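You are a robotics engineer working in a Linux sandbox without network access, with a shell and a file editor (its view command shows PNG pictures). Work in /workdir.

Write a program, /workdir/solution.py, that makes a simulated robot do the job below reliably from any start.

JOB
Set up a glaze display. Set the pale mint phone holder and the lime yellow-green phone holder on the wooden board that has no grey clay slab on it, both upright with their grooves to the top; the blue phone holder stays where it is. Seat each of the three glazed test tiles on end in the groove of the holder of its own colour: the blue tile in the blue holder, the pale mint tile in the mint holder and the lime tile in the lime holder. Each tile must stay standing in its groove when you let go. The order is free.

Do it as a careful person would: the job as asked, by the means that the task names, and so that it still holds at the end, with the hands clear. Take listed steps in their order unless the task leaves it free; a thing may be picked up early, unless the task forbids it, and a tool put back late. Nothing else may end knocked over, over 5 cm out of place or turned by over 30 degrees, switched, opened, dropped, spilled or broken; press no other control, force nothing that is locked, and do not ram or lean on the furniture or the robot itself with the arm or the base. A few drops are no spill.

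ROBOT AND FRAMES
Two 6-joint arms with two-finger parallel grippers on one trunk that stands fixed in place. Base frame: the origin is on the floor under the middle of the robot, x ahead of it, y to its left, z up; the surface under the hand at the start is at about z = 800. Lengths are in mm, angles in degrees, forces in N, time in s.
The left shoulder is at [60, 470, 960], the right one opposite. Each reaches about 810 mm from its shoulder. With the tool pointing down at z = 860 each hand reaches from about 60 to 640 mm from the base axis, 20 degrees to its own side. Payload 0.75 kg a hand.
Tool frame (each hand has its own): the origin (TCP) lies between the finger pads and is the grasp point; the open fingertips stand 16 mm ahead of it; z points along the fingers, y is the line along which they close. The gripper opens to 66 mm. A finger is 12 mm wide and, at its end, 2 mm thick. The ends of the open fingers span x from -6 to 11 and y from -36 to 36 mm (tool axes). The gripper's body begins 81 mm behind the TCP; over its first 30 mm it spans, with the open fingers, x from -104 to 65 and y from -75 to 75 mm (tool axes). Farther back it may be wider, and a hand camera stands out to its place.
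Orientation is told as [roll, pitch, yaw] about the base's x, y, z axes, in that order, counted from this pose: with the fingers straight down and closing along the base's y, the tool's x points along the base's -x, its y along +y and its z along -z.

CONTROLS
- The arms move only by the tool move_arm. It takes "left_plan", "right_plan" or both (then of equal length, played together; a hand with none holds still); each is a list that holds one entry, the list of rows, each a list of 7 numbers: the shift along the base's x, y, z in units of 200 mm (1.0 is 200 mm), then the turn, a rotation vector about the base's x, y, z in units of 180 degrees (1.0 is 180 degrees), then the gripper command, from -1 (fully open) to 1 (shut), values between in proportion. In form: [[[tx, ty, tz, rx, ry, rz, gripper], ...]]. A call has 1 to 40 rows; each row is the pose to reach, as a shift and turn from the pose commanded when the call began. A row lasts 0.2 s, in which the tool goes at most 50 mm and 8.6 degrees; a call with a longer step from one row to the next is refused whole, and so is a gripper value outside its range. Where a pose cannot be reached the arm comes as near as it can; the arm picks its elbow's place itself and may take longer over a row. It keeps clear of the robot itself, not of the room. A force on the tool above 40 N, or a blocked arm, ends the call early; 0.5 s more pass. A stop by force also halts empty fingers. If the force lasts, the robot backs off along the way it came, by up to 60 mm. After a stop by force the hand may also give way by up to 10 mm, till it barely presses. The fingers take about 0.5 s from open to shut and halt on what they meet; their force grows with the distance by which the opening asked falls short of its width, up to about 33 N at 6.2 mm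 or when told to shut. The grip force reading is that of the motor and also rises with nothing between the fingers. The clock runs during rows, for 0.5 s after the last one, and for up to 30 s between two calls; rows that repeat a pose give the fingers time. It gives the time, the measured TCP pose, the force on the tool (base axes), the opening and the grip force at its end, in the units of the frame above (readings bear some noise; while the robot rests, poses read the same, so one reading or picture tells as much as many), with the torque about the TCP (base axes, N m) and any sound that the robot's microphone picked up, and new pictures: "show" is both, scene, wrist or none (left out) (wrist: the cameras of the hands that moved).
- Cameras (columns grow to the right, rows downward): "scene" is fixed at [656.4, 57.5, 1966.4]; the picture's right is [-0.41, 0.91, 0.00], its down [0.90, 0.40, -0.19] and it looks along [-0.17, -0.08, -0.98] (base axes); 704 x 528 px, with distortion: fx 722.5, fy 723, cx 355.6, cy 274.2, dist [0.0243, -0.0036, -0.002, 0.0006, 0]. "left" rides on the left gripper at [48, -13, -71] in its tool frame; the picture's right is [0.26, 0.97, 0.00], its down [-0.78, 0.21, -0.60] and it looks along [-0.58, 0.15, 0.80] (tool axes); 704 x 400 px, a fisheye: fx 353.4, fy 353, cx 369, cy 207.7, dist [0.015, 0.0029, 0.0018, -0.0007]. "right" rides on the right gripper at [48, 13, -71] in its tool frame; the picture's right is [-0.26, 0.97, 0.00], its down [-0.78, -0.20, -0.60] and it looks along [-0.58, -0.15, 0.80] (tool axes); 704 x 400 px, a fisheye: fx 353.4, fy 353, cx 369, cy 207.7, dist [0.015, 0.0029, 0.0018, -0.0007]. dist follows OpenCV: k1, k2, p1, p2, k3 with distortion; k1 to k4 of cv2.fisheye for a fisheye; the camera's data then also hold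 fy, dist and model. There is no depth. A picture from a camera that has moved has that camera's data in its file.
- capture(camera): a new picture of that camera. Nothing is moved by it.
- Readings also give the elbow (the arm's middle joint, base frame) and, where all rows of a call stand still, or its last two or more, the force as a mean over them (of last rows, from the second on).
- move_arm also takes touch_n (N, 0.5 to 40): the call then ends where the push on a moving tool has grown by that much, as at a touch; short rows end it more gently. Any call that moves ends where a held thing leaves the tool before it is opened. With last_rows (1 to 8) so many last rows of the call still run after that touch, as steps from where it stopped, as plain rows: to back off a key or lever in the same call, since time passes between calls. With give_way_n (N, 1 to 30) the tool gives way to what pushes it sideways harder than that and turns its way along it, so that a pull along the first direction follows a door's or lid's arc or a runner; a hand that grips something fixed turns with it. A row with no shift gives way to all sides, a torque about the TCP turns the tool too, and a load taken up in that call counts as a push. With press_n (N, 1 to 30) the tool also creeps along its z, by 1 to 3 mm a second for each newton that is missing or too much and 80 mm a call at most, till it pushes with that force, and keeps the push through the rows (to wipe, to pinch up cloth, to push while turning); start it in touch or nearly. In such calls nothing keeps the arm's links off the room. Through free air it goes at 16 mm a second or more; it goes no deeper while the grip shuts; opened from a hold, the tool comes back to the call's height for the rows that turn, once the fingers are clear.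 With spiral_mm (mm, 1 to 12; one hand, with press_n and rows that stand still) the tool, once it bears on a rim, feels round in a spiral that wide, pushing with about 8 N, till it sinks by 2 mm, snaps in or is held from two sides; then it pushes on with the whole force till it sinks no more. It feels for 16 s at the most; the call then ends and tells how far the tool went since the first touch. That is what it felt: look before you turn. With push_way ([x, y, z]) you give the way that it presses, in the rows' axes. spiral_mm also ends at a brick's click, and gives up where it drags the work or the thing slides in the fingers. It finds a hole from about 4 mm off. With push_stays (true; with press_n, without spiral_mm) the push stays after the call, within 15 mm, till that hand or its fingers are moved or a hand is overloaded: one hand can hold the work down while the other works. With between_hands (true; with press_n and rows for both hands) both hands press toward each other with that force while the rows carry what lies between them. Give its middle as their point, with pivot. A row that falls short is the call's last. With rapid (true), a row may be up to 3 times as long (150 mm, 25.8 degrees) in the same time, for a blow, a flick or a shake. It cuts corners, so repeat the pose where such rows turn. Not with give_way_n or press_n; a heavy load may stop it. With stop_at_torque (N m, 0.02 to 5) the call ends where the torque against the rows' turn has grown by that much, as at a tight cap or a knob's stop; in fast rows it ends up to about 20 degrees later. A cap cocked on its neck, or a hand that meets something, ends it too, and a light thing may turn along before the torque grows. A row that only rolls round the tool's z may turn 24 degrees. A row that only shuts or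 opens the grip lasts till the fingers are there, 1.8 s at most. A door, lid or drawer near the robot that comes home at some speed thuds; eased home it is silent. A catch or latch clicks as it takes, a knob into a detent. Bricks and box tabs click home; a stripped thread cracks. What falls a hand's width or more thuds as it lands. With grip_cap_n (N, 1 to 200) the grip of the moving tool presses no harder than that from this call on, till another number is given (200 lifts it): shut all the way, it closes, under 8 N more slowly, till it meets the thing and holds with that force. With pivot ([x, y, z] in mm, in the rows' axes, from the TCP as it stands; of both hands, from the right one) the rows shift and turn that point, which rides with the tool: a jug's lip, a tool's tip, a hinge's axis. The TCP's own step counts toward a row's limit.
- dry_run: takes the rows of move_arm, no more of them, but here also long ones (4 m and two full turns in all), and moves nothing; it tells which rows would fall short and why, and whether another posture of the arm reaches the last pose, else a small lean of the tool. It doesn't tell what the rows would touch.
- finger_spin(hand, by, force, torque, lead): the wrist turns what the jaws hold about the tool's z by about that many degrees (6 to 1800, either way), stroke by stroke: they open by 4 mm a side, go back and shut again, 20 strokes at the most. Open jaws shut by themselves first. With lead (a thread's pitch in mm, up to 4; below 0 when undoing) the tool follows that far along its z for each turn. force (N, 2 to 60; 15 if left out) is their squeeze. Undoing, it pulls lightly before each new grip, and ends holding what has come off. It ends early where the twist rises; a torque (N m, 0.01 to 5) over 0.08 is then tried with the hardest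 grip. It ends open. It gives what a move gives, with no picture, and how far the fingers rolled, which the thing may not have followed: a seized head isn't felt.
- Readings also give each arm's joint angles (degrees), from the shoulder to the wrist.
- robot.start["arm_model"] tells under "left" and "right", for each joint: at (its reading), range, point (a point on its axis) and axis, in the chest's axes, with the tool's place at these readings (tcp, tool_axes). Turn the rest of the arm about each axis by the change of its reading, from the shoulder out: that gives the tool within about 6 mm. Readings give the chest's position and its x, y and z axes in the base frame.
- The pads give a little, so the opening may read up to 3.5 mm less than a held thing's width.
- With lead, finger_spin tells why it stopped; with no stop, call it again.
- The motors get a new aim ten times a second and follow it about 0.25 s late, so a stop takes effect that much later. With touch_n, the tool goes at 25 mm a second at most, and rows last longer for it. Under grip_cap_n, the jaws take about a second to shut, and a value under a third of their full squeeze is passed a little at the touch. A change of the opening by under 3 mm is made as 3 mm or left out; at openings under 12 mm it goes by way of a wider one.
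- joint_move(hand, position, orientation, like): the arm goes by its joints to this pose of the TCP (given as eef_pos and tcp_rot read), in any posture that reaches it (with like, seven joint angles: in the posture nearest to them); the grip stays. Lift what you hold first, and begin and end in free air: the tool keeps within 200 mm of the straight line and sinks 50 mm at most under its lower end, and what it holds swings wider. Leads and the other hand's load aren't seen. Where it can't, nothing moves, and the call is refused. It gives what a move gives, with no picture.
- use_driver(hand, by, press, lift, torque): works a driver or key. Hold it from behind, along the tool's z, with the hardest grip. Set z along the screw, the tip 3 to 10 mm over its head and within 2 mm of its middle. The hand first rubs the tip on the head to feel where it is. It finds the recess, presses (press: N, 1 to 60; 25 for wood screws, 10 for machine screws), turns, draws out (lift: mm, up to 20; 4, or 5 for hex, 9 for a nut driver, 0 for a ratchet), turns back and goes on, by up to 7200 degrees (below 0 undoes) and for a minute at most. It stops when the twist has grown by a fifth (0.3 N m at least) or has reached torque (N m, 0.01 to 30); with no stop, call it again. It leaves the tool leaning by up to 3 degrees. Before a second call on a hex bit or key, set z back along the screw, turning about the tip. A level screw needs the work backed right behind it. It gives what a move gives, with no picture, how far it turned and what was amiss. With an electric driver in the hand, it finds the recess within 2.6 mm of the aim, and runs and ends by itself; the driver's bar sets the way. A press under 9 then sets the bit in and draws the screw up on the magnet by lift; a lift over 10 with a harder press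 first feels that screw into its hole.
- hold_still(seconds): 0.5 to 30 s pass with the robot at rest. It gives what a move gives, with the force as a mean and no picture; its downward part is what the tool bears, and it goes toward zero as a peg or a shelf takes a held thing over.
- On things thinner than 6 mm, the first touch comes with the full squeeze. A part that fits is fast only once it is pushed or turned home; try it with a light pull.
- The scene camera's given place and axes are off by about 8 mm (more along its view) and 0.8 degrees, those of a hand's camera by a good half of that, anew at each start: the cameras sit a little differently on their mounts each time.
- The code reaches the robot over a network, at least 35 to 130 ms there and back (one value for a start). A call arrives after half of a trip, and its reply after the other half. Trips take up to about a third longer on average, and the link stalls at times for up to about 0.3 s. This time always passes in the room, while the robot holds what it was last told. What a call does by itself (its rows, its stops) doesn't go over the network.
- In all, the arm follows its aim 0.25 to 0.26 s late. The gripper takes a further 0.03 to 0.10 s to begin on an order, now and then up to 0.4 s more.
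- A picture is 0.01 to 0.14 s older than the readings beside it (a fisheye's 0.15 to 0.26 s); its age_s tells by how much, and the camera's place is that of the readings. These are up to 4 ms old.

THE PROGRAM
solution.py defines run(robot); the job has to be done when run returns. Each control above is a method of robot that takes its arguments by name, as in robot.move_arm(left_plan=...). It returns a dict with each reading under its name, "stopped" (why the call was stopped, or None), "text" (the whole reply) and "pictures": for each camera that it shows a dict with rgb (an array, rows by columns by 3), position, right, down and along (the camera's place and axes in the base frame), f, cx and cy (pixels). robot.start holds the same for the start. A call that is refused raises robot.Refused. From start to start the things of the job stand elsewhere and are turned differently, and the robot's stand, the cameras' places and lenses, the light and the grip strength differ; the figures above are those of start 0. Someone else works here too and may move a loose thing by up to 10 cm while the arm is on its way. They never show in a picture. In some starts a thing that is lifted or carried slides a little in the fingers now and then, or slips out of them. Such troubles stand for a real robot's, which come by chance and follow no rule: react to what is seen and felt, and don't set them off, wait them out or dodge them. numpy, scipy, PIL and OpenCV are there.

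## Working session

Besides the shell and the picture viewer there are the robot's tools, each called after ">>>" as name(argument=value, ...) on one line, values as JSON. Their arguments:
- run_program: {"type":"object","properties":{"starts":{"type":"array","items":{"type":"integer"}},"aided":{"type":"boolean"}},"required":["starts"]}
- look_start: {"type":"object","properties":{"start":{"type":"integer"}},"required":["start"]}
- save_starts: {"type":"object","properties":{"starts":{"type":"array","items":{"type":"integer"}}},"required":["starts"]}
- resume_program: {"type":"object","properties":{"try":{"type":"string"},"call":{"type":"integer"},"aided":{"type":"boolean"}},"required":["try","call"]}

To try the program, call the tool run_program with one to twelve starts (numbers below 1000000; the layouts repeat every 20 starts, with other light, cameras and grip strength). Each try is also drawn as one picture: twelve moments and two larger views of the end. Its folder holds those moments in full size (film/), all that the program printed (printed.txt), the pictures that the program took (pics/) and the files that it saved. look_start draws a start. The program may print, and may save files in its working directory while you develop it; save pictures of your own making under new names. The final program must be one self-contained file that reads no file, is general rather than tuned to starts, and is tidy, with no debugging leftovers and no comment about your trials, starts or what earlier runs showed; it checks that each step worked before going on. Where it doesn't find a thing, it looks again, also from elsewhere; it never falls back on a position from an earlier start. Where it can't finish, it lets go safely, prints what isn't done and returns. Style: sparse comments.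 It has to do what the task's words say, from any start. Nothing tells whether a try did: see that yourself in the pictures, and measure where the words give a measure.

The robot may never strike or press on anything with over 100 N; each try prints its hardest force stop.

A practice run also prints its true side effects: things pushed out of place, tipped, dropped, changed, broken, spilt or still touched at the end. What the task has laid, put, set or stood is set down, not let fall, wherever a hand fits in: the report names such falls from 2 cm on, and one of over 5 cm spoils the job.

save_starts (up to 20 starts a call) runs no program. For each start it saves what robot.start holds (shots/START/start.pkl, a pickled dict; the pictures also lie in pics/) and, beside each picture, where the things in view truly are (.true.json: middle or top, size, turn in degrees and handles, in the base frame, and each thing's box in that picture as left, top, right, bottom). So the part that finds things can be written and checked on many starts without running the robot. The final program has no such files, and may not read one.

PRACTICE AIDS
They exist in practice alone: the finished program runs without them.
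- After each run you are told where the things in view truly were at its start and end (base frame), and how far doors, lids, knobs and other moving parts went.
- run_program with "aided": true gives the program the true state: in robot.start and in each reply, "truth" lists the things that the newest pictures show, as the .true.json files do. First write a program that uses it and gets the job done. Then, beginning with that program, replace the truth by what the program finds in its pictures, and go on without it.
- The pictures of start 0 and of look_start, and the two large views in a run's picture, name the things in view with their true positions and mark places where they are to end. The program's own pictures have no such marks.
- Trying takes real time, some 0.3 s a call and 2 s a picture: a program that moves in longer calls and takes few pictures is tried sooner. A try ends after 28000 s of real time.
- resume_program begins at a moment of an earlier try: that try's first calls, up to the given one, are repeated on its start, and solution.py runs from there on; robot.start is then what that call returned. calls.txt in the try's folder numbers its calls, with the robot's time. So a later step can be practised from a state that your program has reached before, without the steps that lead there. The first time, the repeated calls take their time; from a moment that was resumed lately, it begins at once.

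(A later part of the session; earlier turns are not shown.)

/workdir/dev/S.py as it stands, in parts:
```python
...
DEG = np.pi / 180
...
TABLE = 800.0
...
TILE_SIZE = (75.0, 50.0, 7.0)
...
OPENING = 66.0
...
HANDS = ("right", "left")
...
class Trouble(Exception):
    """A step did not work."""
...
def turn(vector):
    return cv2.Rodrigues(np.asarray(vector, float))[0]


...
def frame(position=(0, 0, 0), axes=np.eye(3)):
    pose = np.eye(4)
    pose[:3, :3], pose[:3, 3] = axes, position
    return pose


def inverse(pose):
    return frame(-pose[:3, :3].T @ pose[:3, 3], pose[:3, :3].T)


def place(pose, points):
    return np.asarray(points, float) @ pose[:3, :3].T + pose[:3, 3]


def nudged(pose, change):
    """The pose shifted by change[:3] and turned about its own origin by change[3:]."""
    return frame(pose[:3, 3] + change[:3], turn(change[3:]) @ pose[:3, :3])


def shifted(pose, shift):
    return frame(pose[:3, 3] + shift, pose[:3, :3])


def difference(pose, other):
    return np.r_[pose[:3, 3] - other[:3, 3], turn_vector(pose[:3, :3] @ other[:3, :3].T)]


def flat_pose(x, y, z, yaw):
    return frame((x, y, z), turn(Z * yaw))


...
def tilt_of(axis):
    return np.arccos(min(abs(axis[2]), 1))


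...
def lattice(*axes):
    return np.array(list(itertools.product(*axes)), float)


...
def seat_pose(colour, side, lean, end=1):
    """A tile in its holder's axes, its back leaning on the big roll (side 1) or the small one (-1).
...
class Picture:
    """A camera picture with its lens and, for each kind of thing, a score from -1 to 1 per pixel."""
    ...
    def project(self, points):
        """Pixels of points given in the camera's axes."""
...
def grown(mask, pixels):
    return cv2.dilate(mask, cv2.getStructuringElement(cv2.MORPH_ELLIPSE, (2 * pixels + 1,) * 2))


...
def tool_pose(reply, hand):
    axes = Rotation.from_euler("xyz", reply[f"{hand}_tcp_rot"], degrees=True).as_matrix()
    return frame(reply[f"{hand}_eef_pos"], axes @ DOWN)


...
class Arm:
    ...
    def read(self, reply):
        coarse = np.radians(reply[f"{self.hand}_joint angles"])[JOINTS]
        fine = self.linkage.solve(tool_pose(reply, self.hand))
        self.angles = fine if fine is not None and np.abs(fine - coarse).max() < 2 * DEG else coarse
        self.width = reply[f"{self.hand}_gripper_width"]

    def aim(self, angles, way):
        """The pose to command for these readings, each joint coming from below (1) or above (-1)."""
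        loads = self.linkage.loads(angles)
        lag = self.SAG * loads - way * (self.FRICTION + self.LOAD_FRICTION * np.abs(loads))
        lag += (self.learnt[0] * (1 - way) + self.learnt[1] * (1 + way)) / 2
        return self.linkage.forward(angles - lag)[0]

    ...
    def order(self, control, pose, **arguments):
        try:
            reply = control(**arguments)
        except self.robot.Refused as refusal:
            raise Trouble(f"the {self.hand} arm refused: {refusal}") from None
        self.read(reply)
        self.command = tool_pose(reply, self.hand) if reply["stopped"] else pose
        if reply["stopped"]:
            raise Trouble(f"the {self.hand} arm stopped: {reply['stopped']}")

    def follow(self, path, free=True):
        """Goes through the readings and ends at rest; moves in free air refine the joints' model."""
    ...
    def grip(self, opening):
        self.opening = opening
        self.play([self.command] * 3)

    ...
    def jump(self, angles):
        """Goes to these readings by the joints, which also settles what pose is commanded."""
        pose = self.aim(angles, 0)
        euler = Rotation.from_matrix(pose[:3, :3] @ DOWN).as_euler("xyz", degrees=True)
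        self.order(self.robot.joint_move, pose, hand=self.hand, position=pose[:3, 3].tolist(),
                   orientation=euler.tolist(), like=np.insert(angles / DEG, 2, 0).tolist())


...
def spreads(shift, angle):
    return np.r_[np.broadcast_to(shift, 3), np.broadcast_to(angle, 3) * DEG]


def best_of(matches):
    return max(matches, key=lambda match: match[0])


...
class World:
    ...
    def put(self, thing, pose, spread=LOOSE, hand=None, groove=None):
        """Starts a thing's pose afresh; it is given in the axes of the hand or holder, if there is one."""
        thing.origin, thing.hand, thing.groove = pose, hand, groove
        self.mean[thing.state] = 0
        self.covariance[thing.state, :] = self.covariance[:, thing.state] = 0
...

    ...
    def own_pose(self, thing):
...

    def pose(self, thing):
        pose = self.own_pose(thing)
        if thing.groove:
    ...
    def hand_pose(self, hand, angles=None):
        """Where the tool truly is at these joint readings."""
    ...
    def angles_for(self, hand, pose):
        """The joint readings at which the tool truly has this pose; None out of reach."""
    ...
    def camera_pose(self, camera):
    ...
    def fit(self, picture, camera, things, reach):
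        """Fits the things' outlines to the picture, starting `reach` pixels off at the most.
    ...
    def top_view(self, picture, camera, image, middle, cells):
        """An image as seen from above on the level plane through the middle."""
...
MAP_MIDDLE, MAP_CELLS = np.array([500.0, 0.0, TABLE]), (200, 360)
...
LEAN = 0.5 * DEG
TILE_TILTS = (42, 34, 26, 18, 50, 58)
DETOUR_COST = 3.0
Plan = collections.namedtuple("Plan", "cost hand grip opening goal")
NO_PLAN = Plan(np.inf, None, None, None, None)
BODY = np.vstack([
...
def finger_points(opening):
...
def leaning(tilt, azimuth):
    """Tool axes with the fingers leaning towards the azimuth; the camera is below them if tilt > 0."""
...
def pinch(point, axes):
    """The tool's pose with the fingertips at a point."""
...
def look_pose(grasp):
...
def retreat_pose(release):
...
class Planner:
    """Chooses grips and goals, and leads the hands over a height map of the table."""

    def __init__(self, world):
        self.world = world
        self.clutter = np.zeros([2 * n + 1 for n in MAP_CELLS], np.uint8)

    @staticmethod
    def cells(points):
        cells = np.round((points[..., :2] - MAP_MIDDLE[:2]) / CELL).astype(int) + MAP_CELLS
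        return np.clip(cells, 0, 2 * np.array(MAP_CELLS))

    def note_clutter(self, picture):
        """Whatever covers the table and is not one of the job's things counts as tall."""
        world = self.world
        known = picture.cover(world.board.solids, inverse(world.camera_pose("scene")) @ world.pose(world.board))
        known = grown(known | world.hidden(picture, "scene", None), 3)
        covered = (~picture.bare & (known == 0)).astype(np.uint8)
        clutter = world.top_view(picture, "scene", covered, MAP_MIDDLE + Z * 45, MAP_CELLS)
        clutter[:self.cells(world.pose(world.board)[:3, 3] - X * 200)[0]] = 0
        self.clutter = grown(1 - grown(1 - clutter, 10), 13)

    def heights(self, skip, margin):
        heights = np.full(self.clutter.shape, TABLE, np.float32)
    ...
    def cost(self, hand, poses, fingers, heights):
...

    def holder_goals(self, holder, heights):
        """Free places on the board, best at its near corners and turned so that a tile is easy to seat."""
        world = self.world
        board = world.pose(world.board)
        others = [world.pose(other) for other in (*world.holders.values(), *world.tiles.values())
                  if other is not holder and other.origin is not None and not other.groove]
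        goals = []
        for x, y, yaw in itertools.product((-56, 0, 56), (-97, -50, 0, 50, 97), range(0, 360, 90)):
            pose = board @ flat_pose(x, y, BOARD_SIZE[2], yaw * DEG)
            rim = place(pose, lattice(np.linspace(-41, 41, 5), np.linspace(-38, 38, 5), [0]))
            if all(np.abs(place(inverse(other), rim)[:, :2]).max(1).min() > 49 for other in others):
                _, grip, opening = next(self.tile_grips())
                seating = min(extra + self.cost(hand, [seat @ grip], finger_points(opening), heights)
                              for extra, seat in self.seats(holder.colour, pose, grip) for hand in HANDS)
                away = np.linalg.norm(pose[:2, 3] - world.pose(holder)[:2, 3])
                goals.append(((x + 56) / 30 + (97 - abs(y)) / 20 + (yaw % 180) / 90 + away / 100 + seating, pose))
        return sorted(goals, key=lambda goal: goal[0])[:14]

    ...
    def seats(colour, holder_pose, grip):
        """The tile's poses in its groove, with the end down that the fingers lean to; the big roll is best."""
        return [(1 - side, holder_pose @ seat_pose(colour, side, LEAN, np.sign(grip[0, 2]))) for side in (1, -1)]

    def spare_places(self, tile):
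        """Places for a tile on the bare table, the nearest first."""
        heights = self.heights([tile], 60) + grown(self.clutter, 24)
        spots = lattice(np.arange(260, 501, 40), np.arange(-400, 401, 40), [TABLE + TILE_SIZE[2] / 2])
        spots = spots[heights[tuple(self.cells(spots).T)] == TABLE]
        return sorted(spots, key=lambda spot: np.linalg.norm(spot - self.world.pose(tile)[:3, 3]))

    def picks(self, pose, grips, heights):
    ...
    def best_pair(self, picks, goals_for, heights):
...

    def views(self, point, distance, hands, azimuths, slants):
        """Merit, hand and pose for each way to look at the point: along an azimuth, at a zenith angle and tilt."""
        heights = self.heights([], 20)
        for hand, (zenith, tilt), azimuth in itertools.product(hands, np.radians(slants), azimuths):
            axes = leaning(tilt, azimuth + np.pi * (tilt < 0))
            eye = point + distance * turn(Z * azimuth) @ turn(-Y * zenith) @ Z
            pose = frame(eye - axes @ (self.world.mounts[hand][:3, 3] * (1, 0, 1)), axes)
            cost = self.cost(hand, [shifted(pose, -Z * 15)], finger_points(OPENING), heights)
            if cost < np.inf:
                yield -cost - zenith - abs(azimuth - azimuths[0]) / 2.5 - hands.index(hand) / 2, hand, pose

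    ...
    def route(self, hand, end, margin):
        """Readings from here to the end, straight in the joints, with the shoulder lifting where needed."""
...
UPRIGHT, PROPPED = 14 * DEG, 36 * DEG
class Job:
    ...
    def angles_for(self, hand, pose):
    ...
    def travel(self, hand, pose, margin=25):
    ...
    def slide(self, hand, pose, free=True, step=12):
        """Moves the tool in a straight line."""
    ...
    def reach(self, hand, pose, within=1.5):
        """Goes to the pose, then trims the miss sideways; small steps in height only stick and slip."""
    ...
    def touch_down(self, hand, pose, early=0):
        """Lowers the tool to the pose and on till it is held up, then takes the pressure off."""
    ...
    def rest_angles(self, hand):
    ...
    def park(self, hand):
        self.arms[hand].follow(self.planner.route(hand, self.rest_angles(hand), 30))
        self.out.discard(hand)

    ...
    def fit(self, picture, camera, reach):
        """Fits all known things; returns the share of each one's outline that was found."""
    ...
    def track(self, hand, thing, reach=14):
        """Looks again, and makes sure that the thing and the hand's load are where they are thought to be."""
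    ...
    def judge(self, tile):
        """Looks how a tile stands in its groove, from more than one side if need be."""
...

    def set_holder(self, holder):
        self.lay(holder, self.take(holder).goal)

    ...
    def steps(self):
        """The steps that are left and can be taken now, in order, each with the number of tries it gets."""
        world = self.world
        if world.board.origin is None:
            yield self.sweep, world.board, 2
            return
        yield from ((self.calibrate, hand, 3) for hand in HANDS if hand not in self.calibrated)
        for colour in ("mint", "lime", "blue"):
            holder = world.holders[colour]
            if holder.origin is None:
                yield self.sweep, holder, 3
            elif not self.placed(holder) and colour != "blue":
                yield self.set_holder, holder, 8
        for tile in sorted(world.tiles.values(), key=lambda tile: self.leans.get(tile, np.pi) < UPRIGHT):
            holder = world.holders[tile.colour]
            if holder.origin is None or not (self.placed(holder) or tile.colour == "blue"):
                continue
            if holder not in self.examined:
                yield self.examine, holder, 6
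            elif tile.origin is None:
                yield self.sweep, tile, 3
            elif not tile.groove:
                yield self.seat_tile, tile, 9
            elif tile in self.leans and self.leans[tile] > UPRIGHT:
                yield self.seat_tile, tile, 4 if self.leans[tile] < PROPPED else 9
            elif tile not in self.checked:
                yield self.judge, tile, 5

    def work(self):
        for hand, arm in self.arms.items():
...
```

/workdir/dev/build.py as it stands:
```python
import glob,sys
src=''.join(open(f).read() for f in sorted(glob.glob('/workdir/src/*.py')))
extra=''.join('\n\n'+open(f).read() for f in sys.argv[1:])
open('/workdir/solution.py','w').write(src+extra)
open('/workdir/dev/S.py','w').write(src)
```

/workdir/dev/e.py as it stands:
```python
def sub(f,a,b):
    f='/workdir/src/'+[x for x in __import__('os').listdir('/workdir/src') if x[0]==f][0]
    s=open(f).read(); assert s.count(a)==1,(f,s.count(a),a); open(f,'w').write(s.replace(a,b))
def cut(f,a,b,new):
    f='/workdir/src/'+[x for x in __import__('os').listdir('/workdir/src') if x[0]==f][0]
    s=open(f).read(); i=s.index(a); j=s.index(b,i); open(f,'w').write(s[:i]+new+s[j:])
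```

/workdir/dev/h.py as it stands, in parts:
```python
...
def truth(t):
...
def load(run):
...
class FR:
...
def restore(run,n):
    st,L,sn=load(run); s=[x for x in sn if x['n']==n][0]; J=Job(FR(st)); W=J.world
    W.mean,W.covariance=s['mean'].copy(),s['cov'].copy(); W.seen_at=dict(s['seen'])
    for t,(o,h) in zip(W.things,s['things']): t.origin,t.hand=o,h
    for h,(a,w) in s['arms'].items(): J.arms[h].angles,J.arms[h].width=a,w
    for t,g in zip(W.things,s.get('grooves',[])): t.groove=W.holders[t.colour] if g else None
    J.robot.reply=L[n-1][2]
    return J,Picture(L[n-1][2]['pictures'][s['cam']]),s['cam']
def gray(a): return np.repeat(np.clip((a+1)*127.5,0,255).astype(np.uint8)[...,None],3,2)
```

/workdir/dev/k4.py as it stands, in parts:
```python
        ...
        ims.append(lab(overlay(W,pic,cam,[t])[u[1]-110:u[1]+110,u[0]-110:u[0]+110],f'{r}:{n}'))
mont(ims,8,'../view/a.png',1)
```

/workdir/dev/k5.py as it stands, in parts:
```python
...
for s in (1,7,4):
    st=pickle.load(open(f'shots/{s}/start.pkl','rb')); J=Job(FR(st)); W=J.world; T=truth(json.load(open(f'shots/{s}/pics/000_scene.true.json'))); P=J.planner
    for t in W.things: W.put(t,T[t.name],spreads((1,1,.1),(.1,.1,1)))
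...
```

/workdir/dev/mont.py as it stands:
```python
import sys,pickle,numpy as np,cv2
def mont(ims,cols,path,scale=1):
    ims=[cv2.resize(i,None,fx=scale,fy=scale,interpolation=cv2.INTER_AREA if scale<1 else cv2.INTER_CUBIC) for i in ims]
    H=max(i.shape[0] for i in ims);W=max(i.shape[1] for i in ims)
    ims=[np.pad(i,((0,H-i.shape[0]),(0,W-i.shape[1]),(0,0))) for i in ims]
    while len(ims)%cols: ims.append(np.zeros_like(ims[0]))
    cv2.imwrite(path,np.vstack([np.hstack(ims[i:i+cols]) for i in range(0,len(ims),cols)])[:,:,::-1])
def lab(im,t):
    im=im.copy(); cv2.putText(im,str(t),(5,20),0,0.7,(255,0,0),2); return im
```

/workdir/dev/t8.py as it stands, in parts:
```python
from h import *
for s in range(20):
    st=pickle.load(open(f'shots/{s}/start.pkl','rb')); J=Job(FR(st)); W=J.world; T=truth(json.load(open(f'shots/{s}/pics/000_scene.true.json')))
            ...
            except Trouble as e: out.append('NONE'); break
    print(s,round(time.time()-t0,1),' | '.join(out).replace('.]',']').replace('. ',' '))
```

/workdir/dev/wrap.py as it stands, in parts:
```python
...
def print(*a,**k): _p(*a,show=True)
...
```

```bash
cd /workdir && for f in runs/018*/log.txt; do echo $f; grep -v judge $f | sed 's/  */ /g' | sort -k3,3 ; done; python dev/build.py && time python dev/t8.py
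```

```text
runs/018_start17/log.txt
direct est x-3.0 z35.0 lean 0.8 roll -0.5 -> [ 0. 3.9 818. ]
cap est x3.9 z34.5 lean -0.3 roll 0.2 -> [ 31. -5. 818.]
fwd est x3.9 z35.8 lean -2.2 roll -0.1 -> [ 31. -5. 818.]
direct est x4.0 z42.9 lean -0.5 roll -0.3 -> [ 0. 4. 818.]
base est x4.5 z42.4 lean -0.3 roll 0.4 -> [ 31. -6. 818.]
unload est x4.8 z42.9 lean -0.3 roll -0.6 -> [ 0. 6. 818.]
air est x5.0 z43.9 lean 0.0 roll -0.2 -> [ 31. -5. 818.]
base est x5.0 z43.1 lean -0.0 roll 0.1 -> [ 0. 4.9 818. ]
unload est x5.0 z43.1 lean -0.2 roll -0.5 -> [ 31. -6. 818.]
fwd est x5.4 z45.5 lean -2.1 roll 0.9 -> [ 5. 1. 818.]
cap est x5.6 z43.1 lean -0.1 roll -0.4 -> [ 31. -5. 818.]
runs/018_start7/log.txt
fwd est x-0.0 z36.9 lean -2.0 roll -0.4 -> [ 31. -6.1 818. ]
direct est x-0.4 z41.0 lean -2.3 roll -1.0 -> [ 0. 5. 818.]
cap est x4.1 z42.7 lean -0.3 roll -0.7 -> [ 0. 4. 818.]
base est x4.4 z42.9 lean -0.0 roll 0.0 -> [ 0. 5. 818.]
air est x4.6 z45.4 lean 0.3 roll -0.2 -> [ 31. -6. 818.]
base est x5.1 z42.1 lean -0.0 roll -0.3 -> [ 0. 5. 818.]
fwd est x5.2 z42.6 lean -2.2 roll -0.7 -> [ 31. -6. 818.]
fwd est x5.5 z43.1 lean -1.9 roll 0.1 -> [ 31. -5.1 818. ]
unload est x5.5 z44.1 lean 0.1 roll 0.1 -> [ 31. -5.1 818. ]
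fwd est x5.6 z42.9 lean -0.8 roll 0.1 -> [ 31. -5. 818.]
cap est x5.7 z42.7 lean -0.0 roll 0.3 -> [ 31. -5. 818.]
cap est x5.8 z42.5 lean 0.7 roll -0.0 -> [ 31. -6. 818.]
air est x6.0 z43.5 lean 0.3 roll -0.5 -> [ 0. 6. 818.]
cap est x6.0 z42.9 lean 0.6 roll 0.0 -> [ 31. -6. 818.]
direct est x6.1 z42.7 lean 0.1 roll 0.1 -> [ 0. 7. 818.]
air est x6.2 z44.4 lean 0.5 roll -0.4 -> [ 0. 7. 818.]
direct est x6.2 z42.7 lean 0.5 roll -0.4 -> [ 31. -5. 818.]
direct est x6.3 z42.9 lean 3.3 roll -0.1 -> [ 31. -5. 818.]
fwd est x6.4 z43.3 lean -1.1 roll -0.1 -> [ 31. -6. 818.]
base est x6.5 z42.7 lean 0.3 roll 0.4 -> [ 31. -5. 818.]
base est x6.5 z42.7 lean 0.5 roll 0.2 -> [ 0. 8. 818.]
fwd est x6.5 z44.6 lean -0.5 roll -0.1 -> [ 0. 7. 818.]
direct est x6.6 z43.1 lean 0.5 roll 0.1 -> [ 31. -6. 818.]
air est x7.0 z43.0 lean 1.0 roll -0.3 -> [ 0. 8. 818.]
unload est x7.0 z44.8 lean -0.2 roll 0.2 -> [ 0. 7. 818.]
cap est x7.1 z42.4 lean 0.3 roll -0.3 -> [ 31. -6. 818.]
air est x7.2 z42.9 lean 1.1 roll -0.4 -> [ 31. -5. 818.]
unload est x7.2 z42.9 lean 1.1 roll -0.1 -> [ 0. 9. 818.]
unload est x8.9 z43.2 lean -0.4 roll -1.4 -> [ 0. 10. 818.]
air est x9.2 z42.8 lean 1.2 roll -0.5 -> [ 0. 11. 818.]
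unload est x9.5 z43.9 lean 0.8 roll -0.6 -> [ 0. 10. 818.]
cap est x9.6 z45.2 lean 2.4 roll -0.3 -> [ 31. -5.1 818. ]
base est x9.7 z42.6 lean 1.4 roll -0.5 -> [ 31. -6. 818.]
0 2.5 l 4.6 t29 e60 -180 | r 2.5 t14 e81 -180 | r 1.0 t42 e74 re2.5 jrL-45,rH5 | r 4.1 t12 e103 DETOUR | r 0.6 t34 e107 re0.4 jrL34,rL-45,rL-5 | l 0.7 t34 e90 re0.8 jlL35,lL-33,lH5
1 2.9 l 4.3 t28 e72 90 | r 3.1 t14 e71 180 | r 1.6 t42 e64 re7.4 jrL-45,rH5 | r 1.4 t34 e102 re0.5 jrL34,rL-33,rH5 | l 0.6 t34 e101 re0.5 jlL45,lL-23,lH-5
2 3.1 l 2.8 t28 e83 180 | r 4.2 t8 e68 180 | r 2.2 t34 e68 re7.6 jrL45,rH-5 | r 1.2 t34 e102 re0.5 jrL34,rL-33,rH5 | l 1.1 t42 e99 re0.5 jlL35,lL-33,lH5
3 3.1 l 3.1 t8 e66 180 | r 3.7 t8 e62 180 | r 2.5 t42 e64 re7.4 jrL45,rH-5 | r 1.0 t42 e99 re0.5 jrL35,rL-33,rH5 | l 1.9 t42 e99 re0.5 jlL35,lL-33,lH5
4 5.3 l 4.2 t28 e65 90 | r 5.6 t28 e82 180 | l 4.8 t34 e49 reNONE jlH-23,lH-7 SMALL | r 4.7 t12 e128 DETOUR | r 0.8 t34 e95 re0.8 jrL34,rH-23,rH5 | l 1.4 t42 e85 re0.8 jlL45,lL-23,lH-5
5 5.7 l 5.7 t14 e75 180 | r 5.6 t28 e58 -90 | l 7.6 t12 e81 DETOUR | l 3.8 t42 e57 re10.5 jlL45,lH-5 SMALL | r 0.8 t34 e81 re1.3 jrL45,rH-33,rH-5 | l 0.7 t34 e106 re0.6 jlL35,lH-23,lH5
6 3.1 l 3.6 t8 e65 180 | r 3.4 t14 e73 180 | r 1.4 t42 e64 re7.4 jrL-45,rH5 | r 1.0 t34 e102 re0.5 jrL35,rL-33,rH5 | l 0.6 t34 e102 re0.5 jlL35,lL-33,lH5
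7 3.3 l 3.1 t16 e60 180 | r 3.6 t29 e76 180 | r 3.5 t34 e49 reNONE jrH23,rH7 | r 0.7 t34 e94 re0.8 jrL35,rH-23,rH5 | l 0.7 t34 e95 re0.8 jlL35,lH-23,lH5
8 0.8 l 3.2 t28 e73 180 | r 3.3 t40 e97 180 | r 1.8 t42 e74 re2.6 jrL-45,rH5 | r 0.7 t34 e113 re0.4 jrL-35,rL45,rL5 | l 0.7 t34 e90 re0.8 jlL35,lL-33,lH5
9 5.6 l 4.5 t28 e70 90 | r 4.0 t14 e73 180 | l 5.2 t12 e95 DETOUR | r 1.5 t42 e63 re7.4 jrL-45,rH5 | r 3.3 t26 e104 re0.5 jrL35,rL-33,rH5 | l 0.6 t34 e101 re0.5 jlL45,lL-23,lH-5
10 0.6 l 6.1 t20 e42 180 | r 2.9 t14 e81 180 | r 1.9 t34 e78 re2.5 jrL-45,rH5 | r 1.3 t34 e113 re0.4 jrL34,rL-45,rL-5 | l 1.2 t42 e86 re0.8 jlL-35,lL33,lH-5
11 5.3 l 5.0 t29 e77 90 | r 3.7 t16 e80 180 | r 5.4 t12 e107 DETOUR | r 1.4 t42 e64 re7.4 jrL-45,rH5 | r 0.8 t34 e102 re0.5 jrL-34,rL33,rH-5 | l 1.6 t34 e101 re0.5 jlL-45,lL23,lH5
12 7.5 l 5.6 t16 e58 -0 | r 3.4 t16 e77 180 | r 5.4 t12 e91 DETOUR | r 1.8 t42 e56 re8.4 jrL45,rH-5 | r 0.7 t34 e105 re0.6 jrL35,rH-23,rH5 | l 4.6 t26 e82 re5.4 jlL-34,rH33,lH-5 SMALL
13 3.3 l 4.5 t14 e65 90 | r 3.1 t14 e73 -180 | r 1.9 t42 e63 re7.4 jrL45,rH-5 | r 1.0 t34 e102 re0.5 jrL-34,rL33,rH-5 | l 0.6 t34 e101 re0.5 jlL45,lL-23,lH-5
14 2.8 l 4.3 t28 e70 90 | r 2.8 t0 e70 180 | r 1.1 t42 e75 re2.5 jrL-45,rH5 | r 4.2 t12 e108 DETOUR | r 0.6 t34 e110 re0.4 jrL35,rL-45,rL-5 | l 1.0 t34 e94 re0.8 jlL-45,lH33,lH5
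15 3.3 l 2.6 t14 e73 180 | r 2.8 t14 e73 180 | r 2.7 t34 e68 re7.4 jrL-45,rH5 | r 2.1 t42 e99 re0.5 jrL-34,rL33,rH-5 | l 0.9 t34 e97 re0.5 jlL35,lL-33,lH5
16 3.2 l 3.3 t8 e61 180 | r 3.3 t14 e73 180 | r 1.8 t42 e63 re7.4 jrL-45,rH5 | r 0.7 t34 e102 re0.5 jrL-35,rL33,rH-5 | l 0.8 t34 e103 re0.5 jlL35,lL-33,lH5
17 5.7 l 3.4 t0 e68 180 | r 4.4 t14 e59 180 | l 6.6 t12 e92 DETOUR | r 3.2 t34 e56 re10.6 jrH23,rH-5 | r 2.4 t34 e89 re0.8 jrL35,lH-33,rH5 | l 1.0 t34 e113 re0.4 jlL35,lL-45,lL-5
18 3.1 l 5.0 t28 e56 90 | r 3.2 t14 e73 180 | r 2.2 t42 e64 re7.9 jrL-45,rH5 | r 0.6 t34 e102 re0.5 jrL35,rL-33,rH5 | l 0.6 t34 e101 re0.5 jlL-45,lL23,lH5
19 3.3 l 3.4 t28 e69 -180 | r 4.0 t28 e74 -90 | r 2.9 t34 e48 re11.2 jrH-23,rH-7 | r 2.0 t42 e85 re0.9 jrL45,rL-23,rH-5 | l 0.8 t34 e95 re0.8 jlL-35,lH23,lH-5
real	1m17.480s
user	1m22.252s
sys	0m0.143s
```

```bash
cd /workdir/dev && cp -r ../src ../src_v3 && python - <<'E'
from e import *
sub('e','''        return [(1 - side, holder_pose @ seat_pose(colour, side, LEAN, np.sign(grip[0, 2]))) for side in (1, -1)]''',
'''        return [(extra, holder_pose @ seat_pose(colour, side, LEAN, np.sign(grip[0, 2])))
                for side, extra in ((1, 0), (-1, 7))]''')
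E
cd .. && python dev/build.py && sed -i 's/^for s in range(20):/for s in (map(int,sys.argv[1:]) if sys.argv[1:] else range(20)):/; s/^    print(s,round/    print(s,T["wood board"][:2,3],round/' dev/t8.py && python dev/t8.py 4 5 7 12 17 19 9 10
```

```text
4 [550.   0.] 5.1 l 4.2 t28 e65 90 | r 5.6 t28 e82 180 | r 4.9 t34 e49 reNONE jrH-23,rH-7 | r 4.7 t12 e128 DETOUR | r 0.8 t34 e95 re0.8 jrL34,rH-23,rH5 | l 1.4 t42 e85 re0.8 jlL45,lL-23,lH-5
5 [550.  50.] 7.8 l 5.7 t14 e75 180 | r 5.6 t28 e58 -90 | l 12.6 t12 e81 DETOUR | l 8.8 t42 e57 re15.5 jlL45,lH-5 SMALL | r 0.8 t34 e81 re1.3 jrL45,rH-33,rH-5 | l 0.7 t34 e106 re0.6 jlL35,lH-23,lH5
7 [550.   0.] 3.0 l 3.1 t16 e60 180 | r 3.6 t29 e76 180 | r 3.5 t34 e49 reNONE jrH23,rH7 | r 0.7 t34 e94 re0.8 jrL35,rH-23,rH5 | l 0.7 t34 e95 re0.8 jlL35,lH-23,lH5
12 [550. -50.] 5.0 l 5.8 t28 e55 90 | r 3.4 t16 e77 180 | r 5.4 t12 e91 DETOUR | r 1.8 t42 e56 re8.4 jrL45,rH-5 | r 0.7 t34 e105 re0.6 jrL35,rH-23,rH5 | l 2.6 t26 e83 re1.3 jlL45,lH-33,lH-5
17 [500.  50.] 5.4 l 3.4 t0 e68 180 | r 4.4 t14 e59 180 | l 6.6 t12 e92 DETOUR | r 3.2 t34 e56 re10.6 jrH23,rH-5 | r 2.4 t34 e89 re0.8 jrL35,lH-33,rH5 | l 1.0 t34 e113 re0.4 jlL35,lL-45,lL-5
19 [550.   0.] 3.2 l 3.4 t28 e69 -180 | r 4.0 t28 e74 -90 | r 2.9 t34 e48 re11.2 jrH-23,rH-7 | r 2.0 t42 e85 re0.9 jrL45,rL-23,rH-5 | l 0.8 t34 e95 re0.8 jlL-35,lH23,lH-5
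9 [500.   0.] 5.3 l 4.5 t28 e70 90 | r 4.0 t14 e73 180 | l 5.2 t12 e95 DETOUR | r 1.5 t42 e63 re7.4 jrL-45,rH5 | r 3.3 t26 e104 re0.5 jrL35,rL-33,rH5 | l 0.6 t34 e101 re0.5 jlL45,lL-23,lH-5
10 [500. -50.] 0.6 l 6.1 t20 e42 180 | r 2.9 t14 e81 180 | r 1.9 t34 e78 re2.5 jrL-45,rH5 | r 1.3 t34 e113 re0.4 jrL34,rL-45,rL-5 | l 1.2 t42 e86 re0.8 jlL-35,lL33,lH-5
```

```bash
cd /workdir/dev && python - <<'E'
from e import *
sub('c','''        self.command = tool_pose(reply, self.hand) if reply["stopped"] else pose
''','''        self.command = self.aim(self.angles, 0) if reply["stopped"] else pose
''')
sub('f','''        self.arms[hand].follow(self.planner.route(hand, self.rest_angles(hand), 30))
''','''        self.arms[hand].follow(self.planner.route(hand, self.rest_angles(hand), 30), free=False)
        self.arms[hand].jump(self.rest_angles(hand))
''')
sub('e','''        self.clutter = np.zeros([2 * n + 1 for n in MAP_CELLS], np.uint8)
''','''        self.covered, self.clutter = np.zeros([2] + [2 * n + 1 for n in MAP_CELLS], np.uint8)
''')
sub('e','''        clutter = world.top_view(picture, "scene", covered, MAP_MIDDLE + Z * 45, MAP_CELLS)
        clutter[:self.cells(world.pose(world.board)[:3, 3] - X * 200)[0]] = 0
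        self.clutter = grown(1 - grown(1 - clutter, 10), 13)
''','''        covered = world.top_view(picture, "scene", covered, MAP_MIDDLE + Z * 45, MAP_CELLS)
        self.covered = grown(1 - grown(1 - covered, 10), 13)
        # What shows between the robot and the work is the table's edge and the floor.
        self.clutter = self.covered.copy()
        self.clutter[:self.cells(world.pose(world.board)[:3, 3] - X * 195)[0]] = 0
''')
sub('e','''        heights = self.heights([tile], 60) + grown(self.clutter, 24)
''','''        heights = self.heights([tile], 60) + grown(self.covered, 18)
''')
sub('e','''((1, 0), (-1, 7))''','''((1, 0), (-1, 4))''')
sub('e','''    def holder_goals(self''','''    @staticmethod
    def face_grips():
        """Grips from above on both faces of a tile whose x axis points down."""
        for side, tilt in itertools.product((Z, -Z), (0, -15, 15, -30, 30, -45, 45)):
            ahead = turn(Z * tilt * DEG) @ X
            axes = np.column_stack([np.cross(side, ahead), side, ahead])
            yield (tilt / 45) ** 2, pinch(X * (17 - TILE_SIZE[0] / 2), axes), TILE_SIZE[2] + 20

    def holder_goals(self''')
sub('e','''    def views(self''','''    def righting(self, tile, seat):
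        """The best way to bring a tile that leans in its groove to the seat, given in the holder's axes."""
        heights, goals = self.heights([tile], 5), [(0, self.world.pose(tile.groove) @ seat)]
        plan = self.best_pair(self.picks(self.world.pose(tile), self.face_grips(), heights), lambda _: goals, heights)
        if plan.hand is None:
            raise Trouble(f"no way to stand the {tile.name} up")
        return plan

    def views(self''')
sub('f','''    def set_holder(self''','''    def straighten(self, tile, lean=-1.0):
        """Stands a leaning tile up by its faces; the jaws part by steps, which keeps it from tipping."""
        world, holder, side = self.world, tile.groove, self.sides[tile]
        seat = nudged(seat_pose(tile.colour, side, 0), np.r_[side * 4.5, 0, 0, 0, -side * lean * DEG, 0])
        plan = self.planner.righting(tile, seat)
        hand, arm = plan.hand, self.arms[plan.hand]
        self.travel(hand, look_pose(world.pose(tile) @ plan.grip))
        self.checked.clear()
        self.leans.pop(tile)
        self.track(hand, holder, 20)
        arm.opening = plan.opening
        for back in (34, 0):
            self.reach(hand, world.pose(tile) @ plan.grip @ frame((0, 0, -back)), 3)
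            self.track(hand, holder)
        grip = nudged(plan.grip, difference(inverse(world.pose(tile)) @ world.hand_pose(hand), plan.grip)
                      * (1, 1, 0, 0, 0, 1))
        arm.grip(0)
        if abs(arm.width - TILE_SIZE[2]) > 4:
            raise Trouble(f"the grip on the {tile.name} is {arm.width:.0f} mm wide")
        self.slide(hand, shifted(world.hand_pose(hand), -world.pose(tile)[:3, 0] * 8), step=4)
        world.put(tile, seat, groove=holder)
        self.slide(hand, shifted(world.pose(tile), Z * 8) @ grip, step=5)
        self.track(hand, holder)
        self.reach(hand, shifted(world.pose(tile), Z * 6) @ grip)
        self.touch_down(hand, world.pose(tile) @ grip)
        for opening in (6, 9.5, 13, 16.5, 20, 40):
            arm.grip(opening)
        self.slide(hand, retreat_pose(world.hand_pose(hand)), step=8)
        arm.opening = OPENING
        self.judge(tile)
        self.checked.discard(tile)

    def set_holder(self''')
sub('f','''            elif tile in self.leans and self.leans[tile] > UPRIGHT:
                yield self.seat_tile, tile, 4 if self.leans[tile] < PROPPED else 9
''','''            elif tile in self.leans and self.leans[tile] > UPRIGHT:
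                if self.leans[tile] < 60 * DEG:
                    yield self.straighten, tile, 4
                if self.leans[tile] > PROPPED:
                    yield self.seat_tile, tile, 12
''')
sub('f','''                yield self.seat_tile, tile, 9
''','''                yield self.seat_tile, tile, 12
''')
E
cd .. && cat > dev/t10.py <<'E'
from h import *
ims=[]
for s in range(20):
    st=pickle.load(open(f'shots/{s}/start.pkl','rb')); J=Job(FR(st)); W=J.world; T=truth(json.load(open(f'shots/{s}/pics/000_scene.true.json')))
    for t in W.things: W.put(t,T[t.name],spreads((1,1,.1),(.1,.1,1)))
    pic=Picture(st['pictures']['scene']); J.fit(pic,'scene',25); J.planner.note_clutter(pic)
    im=pic.data['rgb'].copy(); sp=np.array(J.planner.spare_places(W.tiles['blue']))
    for u in pic.project(place(inverse(W.camera_pose('scene')),sp)): cv2.circle(im,tuple(u.astype(int).tolist()),3,(255,0,0),-1)
    ims.append(im)
    B=W.pose(W.board); J.planner.clutter[:int(580/2.5)]=0
    W.put(W.holders['mint'],B@flat_pose(-56,97,12,np.pi)); W.put(W.holders['lime'],B@flat_pose(-56,-97,12,np.pi))
    out=[]
    for c,t in W.tiles.items(): W.put(t,shifted(seat_pose(c,1,0),X*4),groove=W.holders[c])
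    for c,t in W.tiles.items():
        for side,l in((1,30),(-1,42)):
            W.put(t,seat_pose(c,side,l*DEG),groove=W.holders[c]); seat=shifted(seat_pose(c,side,0),X*side*4.5)
            try: p=J.planner.righting(t,seat); out.append(f'{c[0]}{side} {p.hand[0]} {p.cost:.1f} a{np.degrees(np.arcsin(p.grip[1,2])):.0f}')
            except Trouble: out.append(c[0]+' NONE')
        W.put(t,seat,groove=W.holders[c])
    print(s,B[:2,3].round(),len(sp),sp[:,0].min()-B[0,3].round(),' | '.join(out))
mont([ims[k] for k in (0,4,5,8,12,17)],3,'view/a.png',.7)
E
python dev/build.py && python dev/t10.py
```

```text
0 [501. -50.] 40 -201.0 b NONE | b NONE | l1 r 1.4 a-30 | l-1 r 0.6 a0 | m1 l 2.0 a45 | m-1 l 1.2 a-15
1 [500.   1.] 33 -240.0 b1 l 4.4 a30 | b NONE | l1 r 1.7 a-45 | l-1 r 1.1 a0 | m1 l 1.7 a45 | m-1 l 1.0 a0
2 [500.   1.] 49 -240.0 b1 l 4.4 a30 | b NONE | l1 r 1.7 a-45 | l-1 r 1.1 a0 | m1 l 1.7 a45 | m-1 l 1.0 a0
3 [501.   0.] 14 -201.0 b1 l 4.3 a30 | b NONE | l1 r 1.7 a-45 | l-1 r 1.1 a0 | m1 l 1.7 a45 | m-1 l 1.0 a0
4 [550.   1.] 23 -170.0 b NONE | b NONE | l1 r 2.9 a-45 | l-1 r 1.9 a15 | m1 l 2.8 a45 | m-1 l 1.8 a-15
5 [549.  50.] 14 -249.0 b1 l 3.6 a30 | b NONE | l NONE | l-1 r 3.0 a15 | m1 l 2.2 a45 | m-1 l 1.2 a0
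6 [500.   1.] 20 -200.0 b1 l 4.3 a30 | b NONE | l1 r 1.7 a-45 | l-1 r 1.1 a0 | m1 l 1.7 a45 | m-1 l 1.0 a0
7 [550.   1.] 24 -170.0 b NONE | b NONE | l1 r 2.9 a-45 | l-1 r 1.9 a15 | m1 l 2.8 a45 | m-1 l 1.8 a-15
8 [500. -50.] 18 -200.0 b NONE | b NONE | l1 r 1.4 a-30 | l-1 r 0.6 a0 | m1 l 2.0 a45 | m-1 l 1.2 a-15
9 [500.   1.] 46 -240.0 b1 l 4.4 a30 | b NONE | l1 r 1.7 a-45 | l-1 r 1.1 a0 | m1 l 1.7 a45 | m-1 l 1.0 a0
10 [501. -50.] 14 -161.0 b NONE | b NONE | l1 r 1.4 a-30 | l-1 r 0.6 a0 | m1 l 2.0 a45 | m-1 l 1.3 a-15
11 [500.   0.] 33 -200.0 b1 l 4.3 a30 | b NONE | l1 r 1.7 a-45 | l-1 r 1.1 a0 | m1 l 1.7 a45 | m-1 l 1.0 a0
12 [550. -49.] 24 -170.0 b NONE | b NONE | l1 r 2.3 a-45 | l-1 r 1.3 a0 | m NONE | m-1 l 3.0 a-15
13 [500.  -0.] 30 -200.0 b1 l 4.4 a30 | b NONE | l1 r 1.7 a-45 | l-1 r 1.1 a0 | m1 l 1.7 a45 | m-1 l 1.0 a0
14 [500. -50.] 14 -200.0 b NONE | b NONE | l1 r 1.4 a-30 | l-1 r 0.6 a0 | m1 l 2.0 a45 | m-1 l 1.2 a-15
15 [500.   1.] 22 -200.0 b1 l 4.4 a30 | b NONE | l1 r 1.7 a-45 | l-1 r 1.1 a0 | m1 l 1.7 a45 | m-1 l 1.0 a0
16 [499.   1.] 28 -239.0 b1 l 4.4 a30 | b NONE | l1 r 1.7 a-45 | l-1 r 1.1 a0 | m1 l 1.7 a45 | m-1 l 1.0 a0
17 [500.  51.] 37 -200.0 b1 l 3.8 a15 | b NONE | l1 r 2.0 a-45 | l-1 r 1.3 a15 | m1 l 1.4 a30 | m-1 l 0.5 a0
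18 [500.   1.] 28 -200.0 b1 l 4.4 a30 | b NONE | l1 r 1.7 a-45 | l-1 r 1.1 a0 | m1 l 1.7 a45 | m-1 l 1.0 a0
19 [550.   0.] 32 -250.0 b NONE | b NONE | l1 r 2.9 a-45 | l-1 r 1.8 a15 | m1 l 2.8 a45 | m-1 l 1.8 a-15
```

```bash
cd /workdir/dev && python - <<'E'
from e import *
cut('e','''    @staticmethod
    def face_grips''','''    def holder_goals(self''','')
cut('e','''    def righting(self''','''    def views(self''','''    def righting(self, tile, side):
        """A hand and its way, in the holder's axes, from astride a leaning tile's top till that is upright."""
        holder, pose = self.world.pose(tile.groove), self.world.own_pose(tile)
        foot, lean = place(pose, X * TILE_SIZE[0] / 2), tilt_of(pose[:3, 0])
        # The finger behind the tile does the pushing, and the jaws end a little past upright.
        arc = [(min((ASTRIDE - TILE_SIZE[2]) / 2 - TILE_SIZE[0] * np.sin(angle), 2), 0, TILE_SIZE[0] * np.cos(angle))
               for angle in np.linspace(lean, 0, 7)]
        points = foot + np.array([arc[0] - X * 7, *arc]) * (side, 1, 1)
        heights, ways = self.heights([tile], 5), []
        for hand, azimuth, tilt in itertools.product(HANDS, np.radians((90, -90)), np.radians(range(-45, 46, 15))):
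            axes = leaning(tilt, azimuth)
            way = [pinch(point + axes[:, 2] * 13 / np.cos(tilt), axes) for point in points]
            poses = holder @ np.array([look_pose(way[0]), way[0], way[-1], retreat_pose(way[-1])])
            ways.append((-self.cost(hand, poses, finger_points(ASTRIDE), heights) - tilt ** 2, hand, way))
        merit, hand, way = best_of(ways)
        if merit == -np.inf:
            raise Trouble(f"no way to stand the {tile.name} up")
        return hand, way

''')
sub('e','''DETOUR_COST = 3.0
''','''DETOUR_COST = 3.0
ASTRIDE = 40.0
''')
cut('f','''    def straighten(self''','''    def set_holder(self''','''    def straighten(self, tile):
        """Pushes a leaning tile upright between the jaws, which then part by steps so that it settles."""
        world, holder = self.world, tile.groove
        hand, way = self.planner.righting(tile, self.sides[tile])
        arm = self.arms[hand]
        self.checked.clear()
        self.leans.pop(tile)
        self.travel(hand, world.pose(holder) @ look_pose(way[0]))
        self.track(hand, holder, 20)
        arm.opening = ASTRIDE
        self.slide(hand, world.pose(holder) @ way[0] @ frame((0, 0, -30)))
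        self.track(hand, holder)
        self.reach(hand, world.pose(holder) @ way[0], 3)
        arm.follow([self.angles_for(hand, world.pose(holder) @ pose) for pose in way[1:] for _ in range(2)])
        self.track(hand, holder)
        self.reach(hand, world.pose(holder) @ way[-1])
        for opening in (26, 17, 10, 13.5, 17, 20.5, ASTRIDE):
            arm.grip(opening)
        self.slide(hand, retreat_pose(world.hand_pose(hand)), step=8)
        arm.opening = OPENING
        self.judge(tile)
        self.checked.discard(tile)

''')
E
cd .. && python - <<'E'
s=open('dev/t10.py').read()
s=s.replace("""try: p=J.planner.righting(t,seat); out.append(f'{c[0]}{side} {p.hand[0]} {p.cost:.1f} a{np.degrees(np.arcsin(p.grip[1,2])):.0f}')""",
"""try: h,w=J.planner.righting(t,side); out.append(f'{c[0]}{side} {h[0]} e{min(W.angles_for(h,W.pose(t.groove)@x)[2] for x in (look_pose(w[0]),w[0],w[-1]))/DEG:.0f} a{np.degrees(np.arcsin(w[0][1,2])):.0f}')""")
open('dev/t10.py','w').write(s)
E
python dev/build.py && python dev/t10.py
```

```text
0 [501. -50.] 40 -201.0 b1 r e66 a45 | b-1 r e58 a30 | l1 r e80 a-15 | l-1 r e83 a-15 | m1 l e71 a30 | m-1 l e75 a30
1 [500.   1.] 33 -240.0 b1 l e52 a45 | b-1 r e52 a45 | l1 r e70 a-15 | l-1 r e73 a-15 | m1 l e71 a15 | m-1 l e74 a15
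2 [500.   1.] 49 -240.0 b1 l e52 a45 | b-1 r e51 a45 | l1 r e70 a-15 | l-1 r e73 a-15 | m1 l e71 a15 | m-1 l e74 a15
3 [501.   0.] 14 -201.0 b1 l e53 a45 | b-1 r e51 a45 | l1 r e70 a-15 | l-1 r e73 a-15 | m1 l e70 a15 | m-1 l e73 a15
4 [550.   1.] 23 -170.0 b NONE | b NONE | l1 r e67 a-30 | l-1 r e72 a-30 | m1 l e67 a30 | m-1 l e72 a30
5 [549.  50.] 14 -249.0 b1 l e58 a45 | b-1 l e49 a45 | l1 r e67 a-45 | l-1 r e61 a-30 | m1 l e76 a30 | m-1 l e70 a15
6 [500.   1.] 20 -200.0 b1 l e53 a45 | b-1 r e51 a45 | l1 r e70 a-15 | l-1 r e72 a-15 | m1 l e71 a15 | m-1 l e74 a15
7 [550.   1.] 24 -170.0 b NONE | b NONE | l1 r e67 a-30 | l-1 r e72 a-30 | m1 l e67 a30 | m-1 l e72 a30
8 [500. -50.] 18 -200.0 b1 r e66 a45 | b-1 r e58 a30 | l1 r e80 a-15 | l-1 r e83 a-15 | m1 l e72 a30 | m-1 l e75 a30
9 [500.   1.] 46 -240.0 b1 l e52 a45 | b-1 r e51 a45 | l1 r e70 a-15 | l-1 r e73 a-15 | m1 l e70 a15 | m-1 l e74 a15
10 [501. -50.] 14 -161.0 b1 r e66 a45 | b-1 r e58 a30 | l1 r e80 a-15 | l-1 r e83 a-15 | m1 l e71 a30 | m-1 l e75 a30
11 [500.   0.] 33 -200.0 b1 l e52 a45 | b-1 r e51 a45 | l1 r e70 a-15 | l-1 r e73 a-15 | m1 l e70 a15 | m-1 l e73 a15
12 [550. -49.] 24 -170.0 b1 r e53 a45 | b-1 r e58 a45 | l1 r e76 a-30 | l-1 r e69 a-15 | m1 l e67 a45 | m-1 l e61 a30
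13 [500.  -0.] 30 -200.0 b1 l e52 a45 | b-1 r e51 a45 | l1 r e70 a-15 | l-1 r e73 a-15 | m1 l e70 a15 | m-1 l e73 a15
14 [500. -50.] 14 -200.0 b1 r e66 a45 | b-1 r e58 a30 | l1 r e80 a-15 | l-1 r e83 a-15 | m1 l e71 a30 | m-1 l e75 a30
15 [500.   1.] 22 -200.0 b1 l e52 a45 | b-1 r e51 a45 | l1 r e70 a-15 | l-1 r e73 a-15 | m1 l e70 a15 | m-1 l e73 a15
16 [499.   1.] 28 -239.0 b1 l e52 a45 | b-1 r e51 a45 | l1 r e70 a-15 | l-1 r e73 a-15 | m1 l e71 a15 | m-1 l e74 a15
17 [500.  51.] 37 -200.0 b1 l e59 a30 | b-1 l e63 a45 | l1 r e71 a-30 | l-1 r e74 a-30 | m1 l e80 a15 | m-1 l e84 a15
18 [500.   1.] 28 -200.0 b1 l e52 a45 | b-1 r e51 a45 | l1 r e70 a-15 | l-1 r e73 a-15 | m1 l e71 a15 | m-1 l e74 a15
19 [550.   0.] 32 -250.0 b NONE | b NONE | l1 r e67 a-30 | l-1 r e72 a-30 | m1 l e67 a30 | m-1 l e71 a30
```

View /workdir/view/a.png

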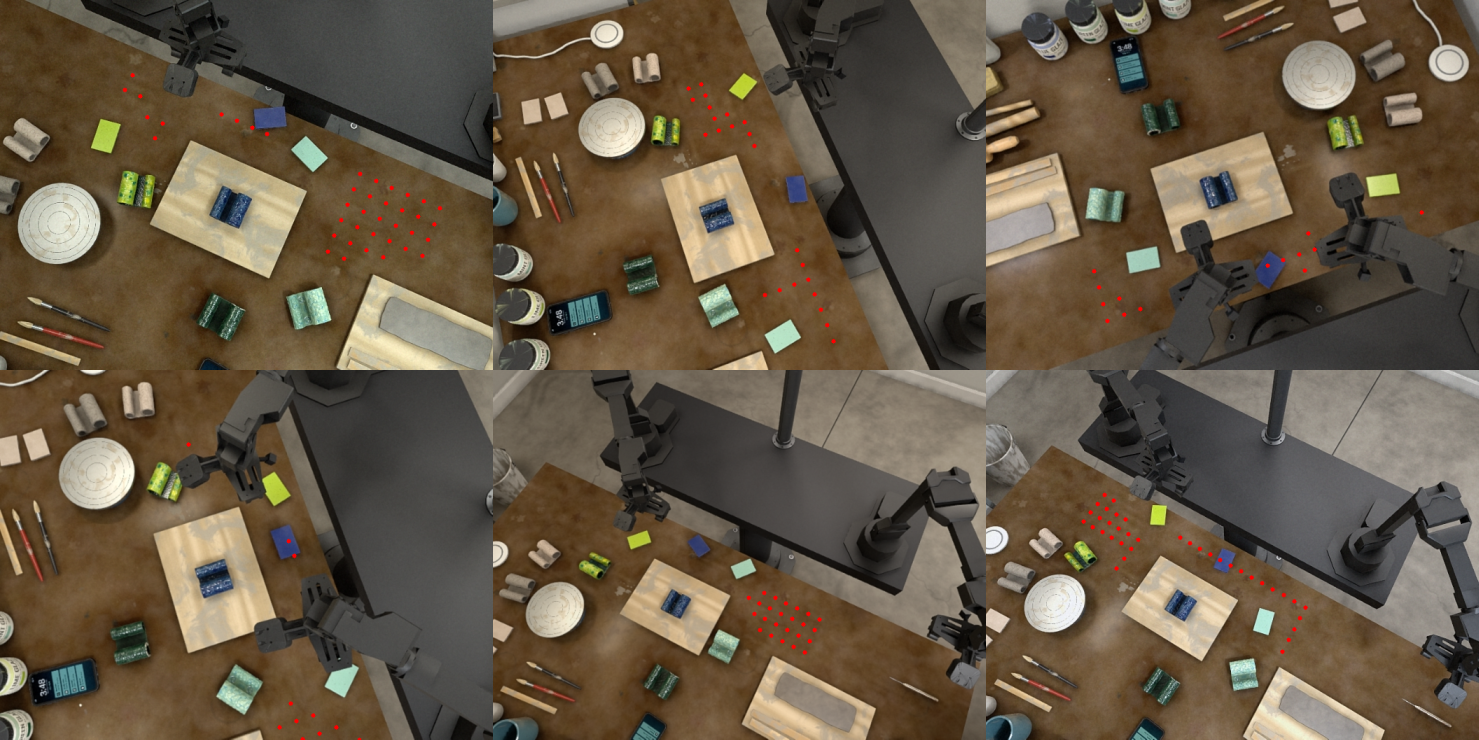

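```bash
cd /workdir/dev && python - <<'E'
from e import *
sub('e','''        spots = lattice(np.arange(260, 501, 40), np.arange(-400, 401, 40), [TABLE + TILE_SIZE[2] / 2])
''','''        xs = self.world.pose(self.world.board)[0, 3] + np.arange(-190, 0, 40)
        spots = lattice(xs, np.arange(-400, 401, 40), [TABLE + TILE_SIZE[2] / 2])
''')
sub('e','np.radians(range(-45, 46, 15))','np.radians(range(-60, 61, 10))')
sub('e','axes[:, 2] * 13 / np.cos(tilt)','axes[:, 2] * 12 / np.cos(tilt) ** 0.5')
E
cd .. && python dev/build.py && python dev/t10.py | awk 'NR==1||NR==2||NR==5||NR==6||NR==8||NR==13||NR==18' ; sed 's/    for c,t in W.tiles.items(): W.put(t,shifted.*/    pass/' dev/t10.py > dev/t10b.py;  python dev/t10b.py | awk 'NR==1||NR==2||NR==5||NR==6||NR==8||NR==13||NR==18'
```

```text
0 [501. -50.] 37 -190.1913459390504 b1 r e61 a40 | b-1 r e67 a40 | l1 r e84 a-20 | l-1 r e79 a-10 | m1 l e72 a30 | m-1 l e65 a20
1 [500.   1.] 26 -190.4128720221529 b1 l e57 a50 | b-1 r e56 a50 | l1 r e74 a-20 | l-1 r e77 a-20 | m1 l e75 a20 | m-1 l e78 a20
4 [550.   1.] 35 -189.95438506729363 b1 l e49 a60 | b-1 r e48 a60 | l1 r e67 a-30 | l-1 r e72 a-30 | m1 l e67 a30 | m-1 l e73 a30
5 [549.  50.] 10 -189.66575434659546 b1 l e63 a50 | b-1 l e54 a50 | l1 r e64 a-40 | l-1 r e61 a-30 | m1 l e70 a20 | m-1 l e73 a20
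7 [550.   1.] 33 -189.9486323204128 b1 l e49 a60 | b-1 r e48 a60 | l1 r e67 a-30 | l-1 r e72 a-30 | m1 l e67 a30 | m-1 l e73 a30
12 [550. -49.] 30 -189.59116628966035 b1 r e58 a50 | b-1 r e53 a40 | l1 r e69 a-20 | l-1 r e72 a-20 | m1 l e64 a40 | m-1 l e61 a30
17 [500.  51.] 33 -189.5609346151503 b1 l e68 a40 | b-1 l e60 a40 | l1 r e71 a-30 | l-1 r e74 a-30 | m1 l e84 a20 | m-1 l e80 a10
0 [501. -50.] 37 -190.1913459390504 b1 r e61 a40 | b-1 r e67 a40 | l1 r e84 a-20 | l-1 r e79 a-10 | m1 l e72 a30 | m-1 l e65 a20
1 [500.   1.] 26 -190.4128720221529 b1 l e57 a50 | b-1 r e56 a50 | l1 r e74 a-20 | l-1 r e77 a-20 | m1 l e75 a20 | m-1 l e78 a20
4 [550.   1.] 35 -189.95438506729363 b1 l e49 a60 | b-1 r e48 a60 | l1 r e67 a-30 | l-1 r e72 a-30 | m1 l e67 a30 | m-1 l e73 a30
5 [549.  50.] 10 -189.66575434659546 b1 l e63 a50 | b-1 l e54 a50 | l1 r e64 a-40 | l-1 r e61 a-30 | m1 l e70 a20 | m-1 l e73 a20
7 [550.   1.] 33 -189.9486323204128 b1 l e49 a60 | b-1 r e48 a60 | l1 r e67 a-30 | l-1 r e72 a-30 | m1 l e67 a30 | m-1 l e73 a30
12 [550. -49.] 30 -189.59116628966035 b1 r e58 a50 | b-1 r e53 a40 | l1 r e69 a-20 | l-1 r e72 a-20 | m1 l e64 a40 | m-1 l e61 a30
17 [500.  51.] 33 -189.5609346151503 b1 l e68 a40 | b-1 l e58 a40 | l1 r e71 a-30 | l-1 r e74 a-30 | m1 l e84 a20 | m-1 l e80 a10
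```

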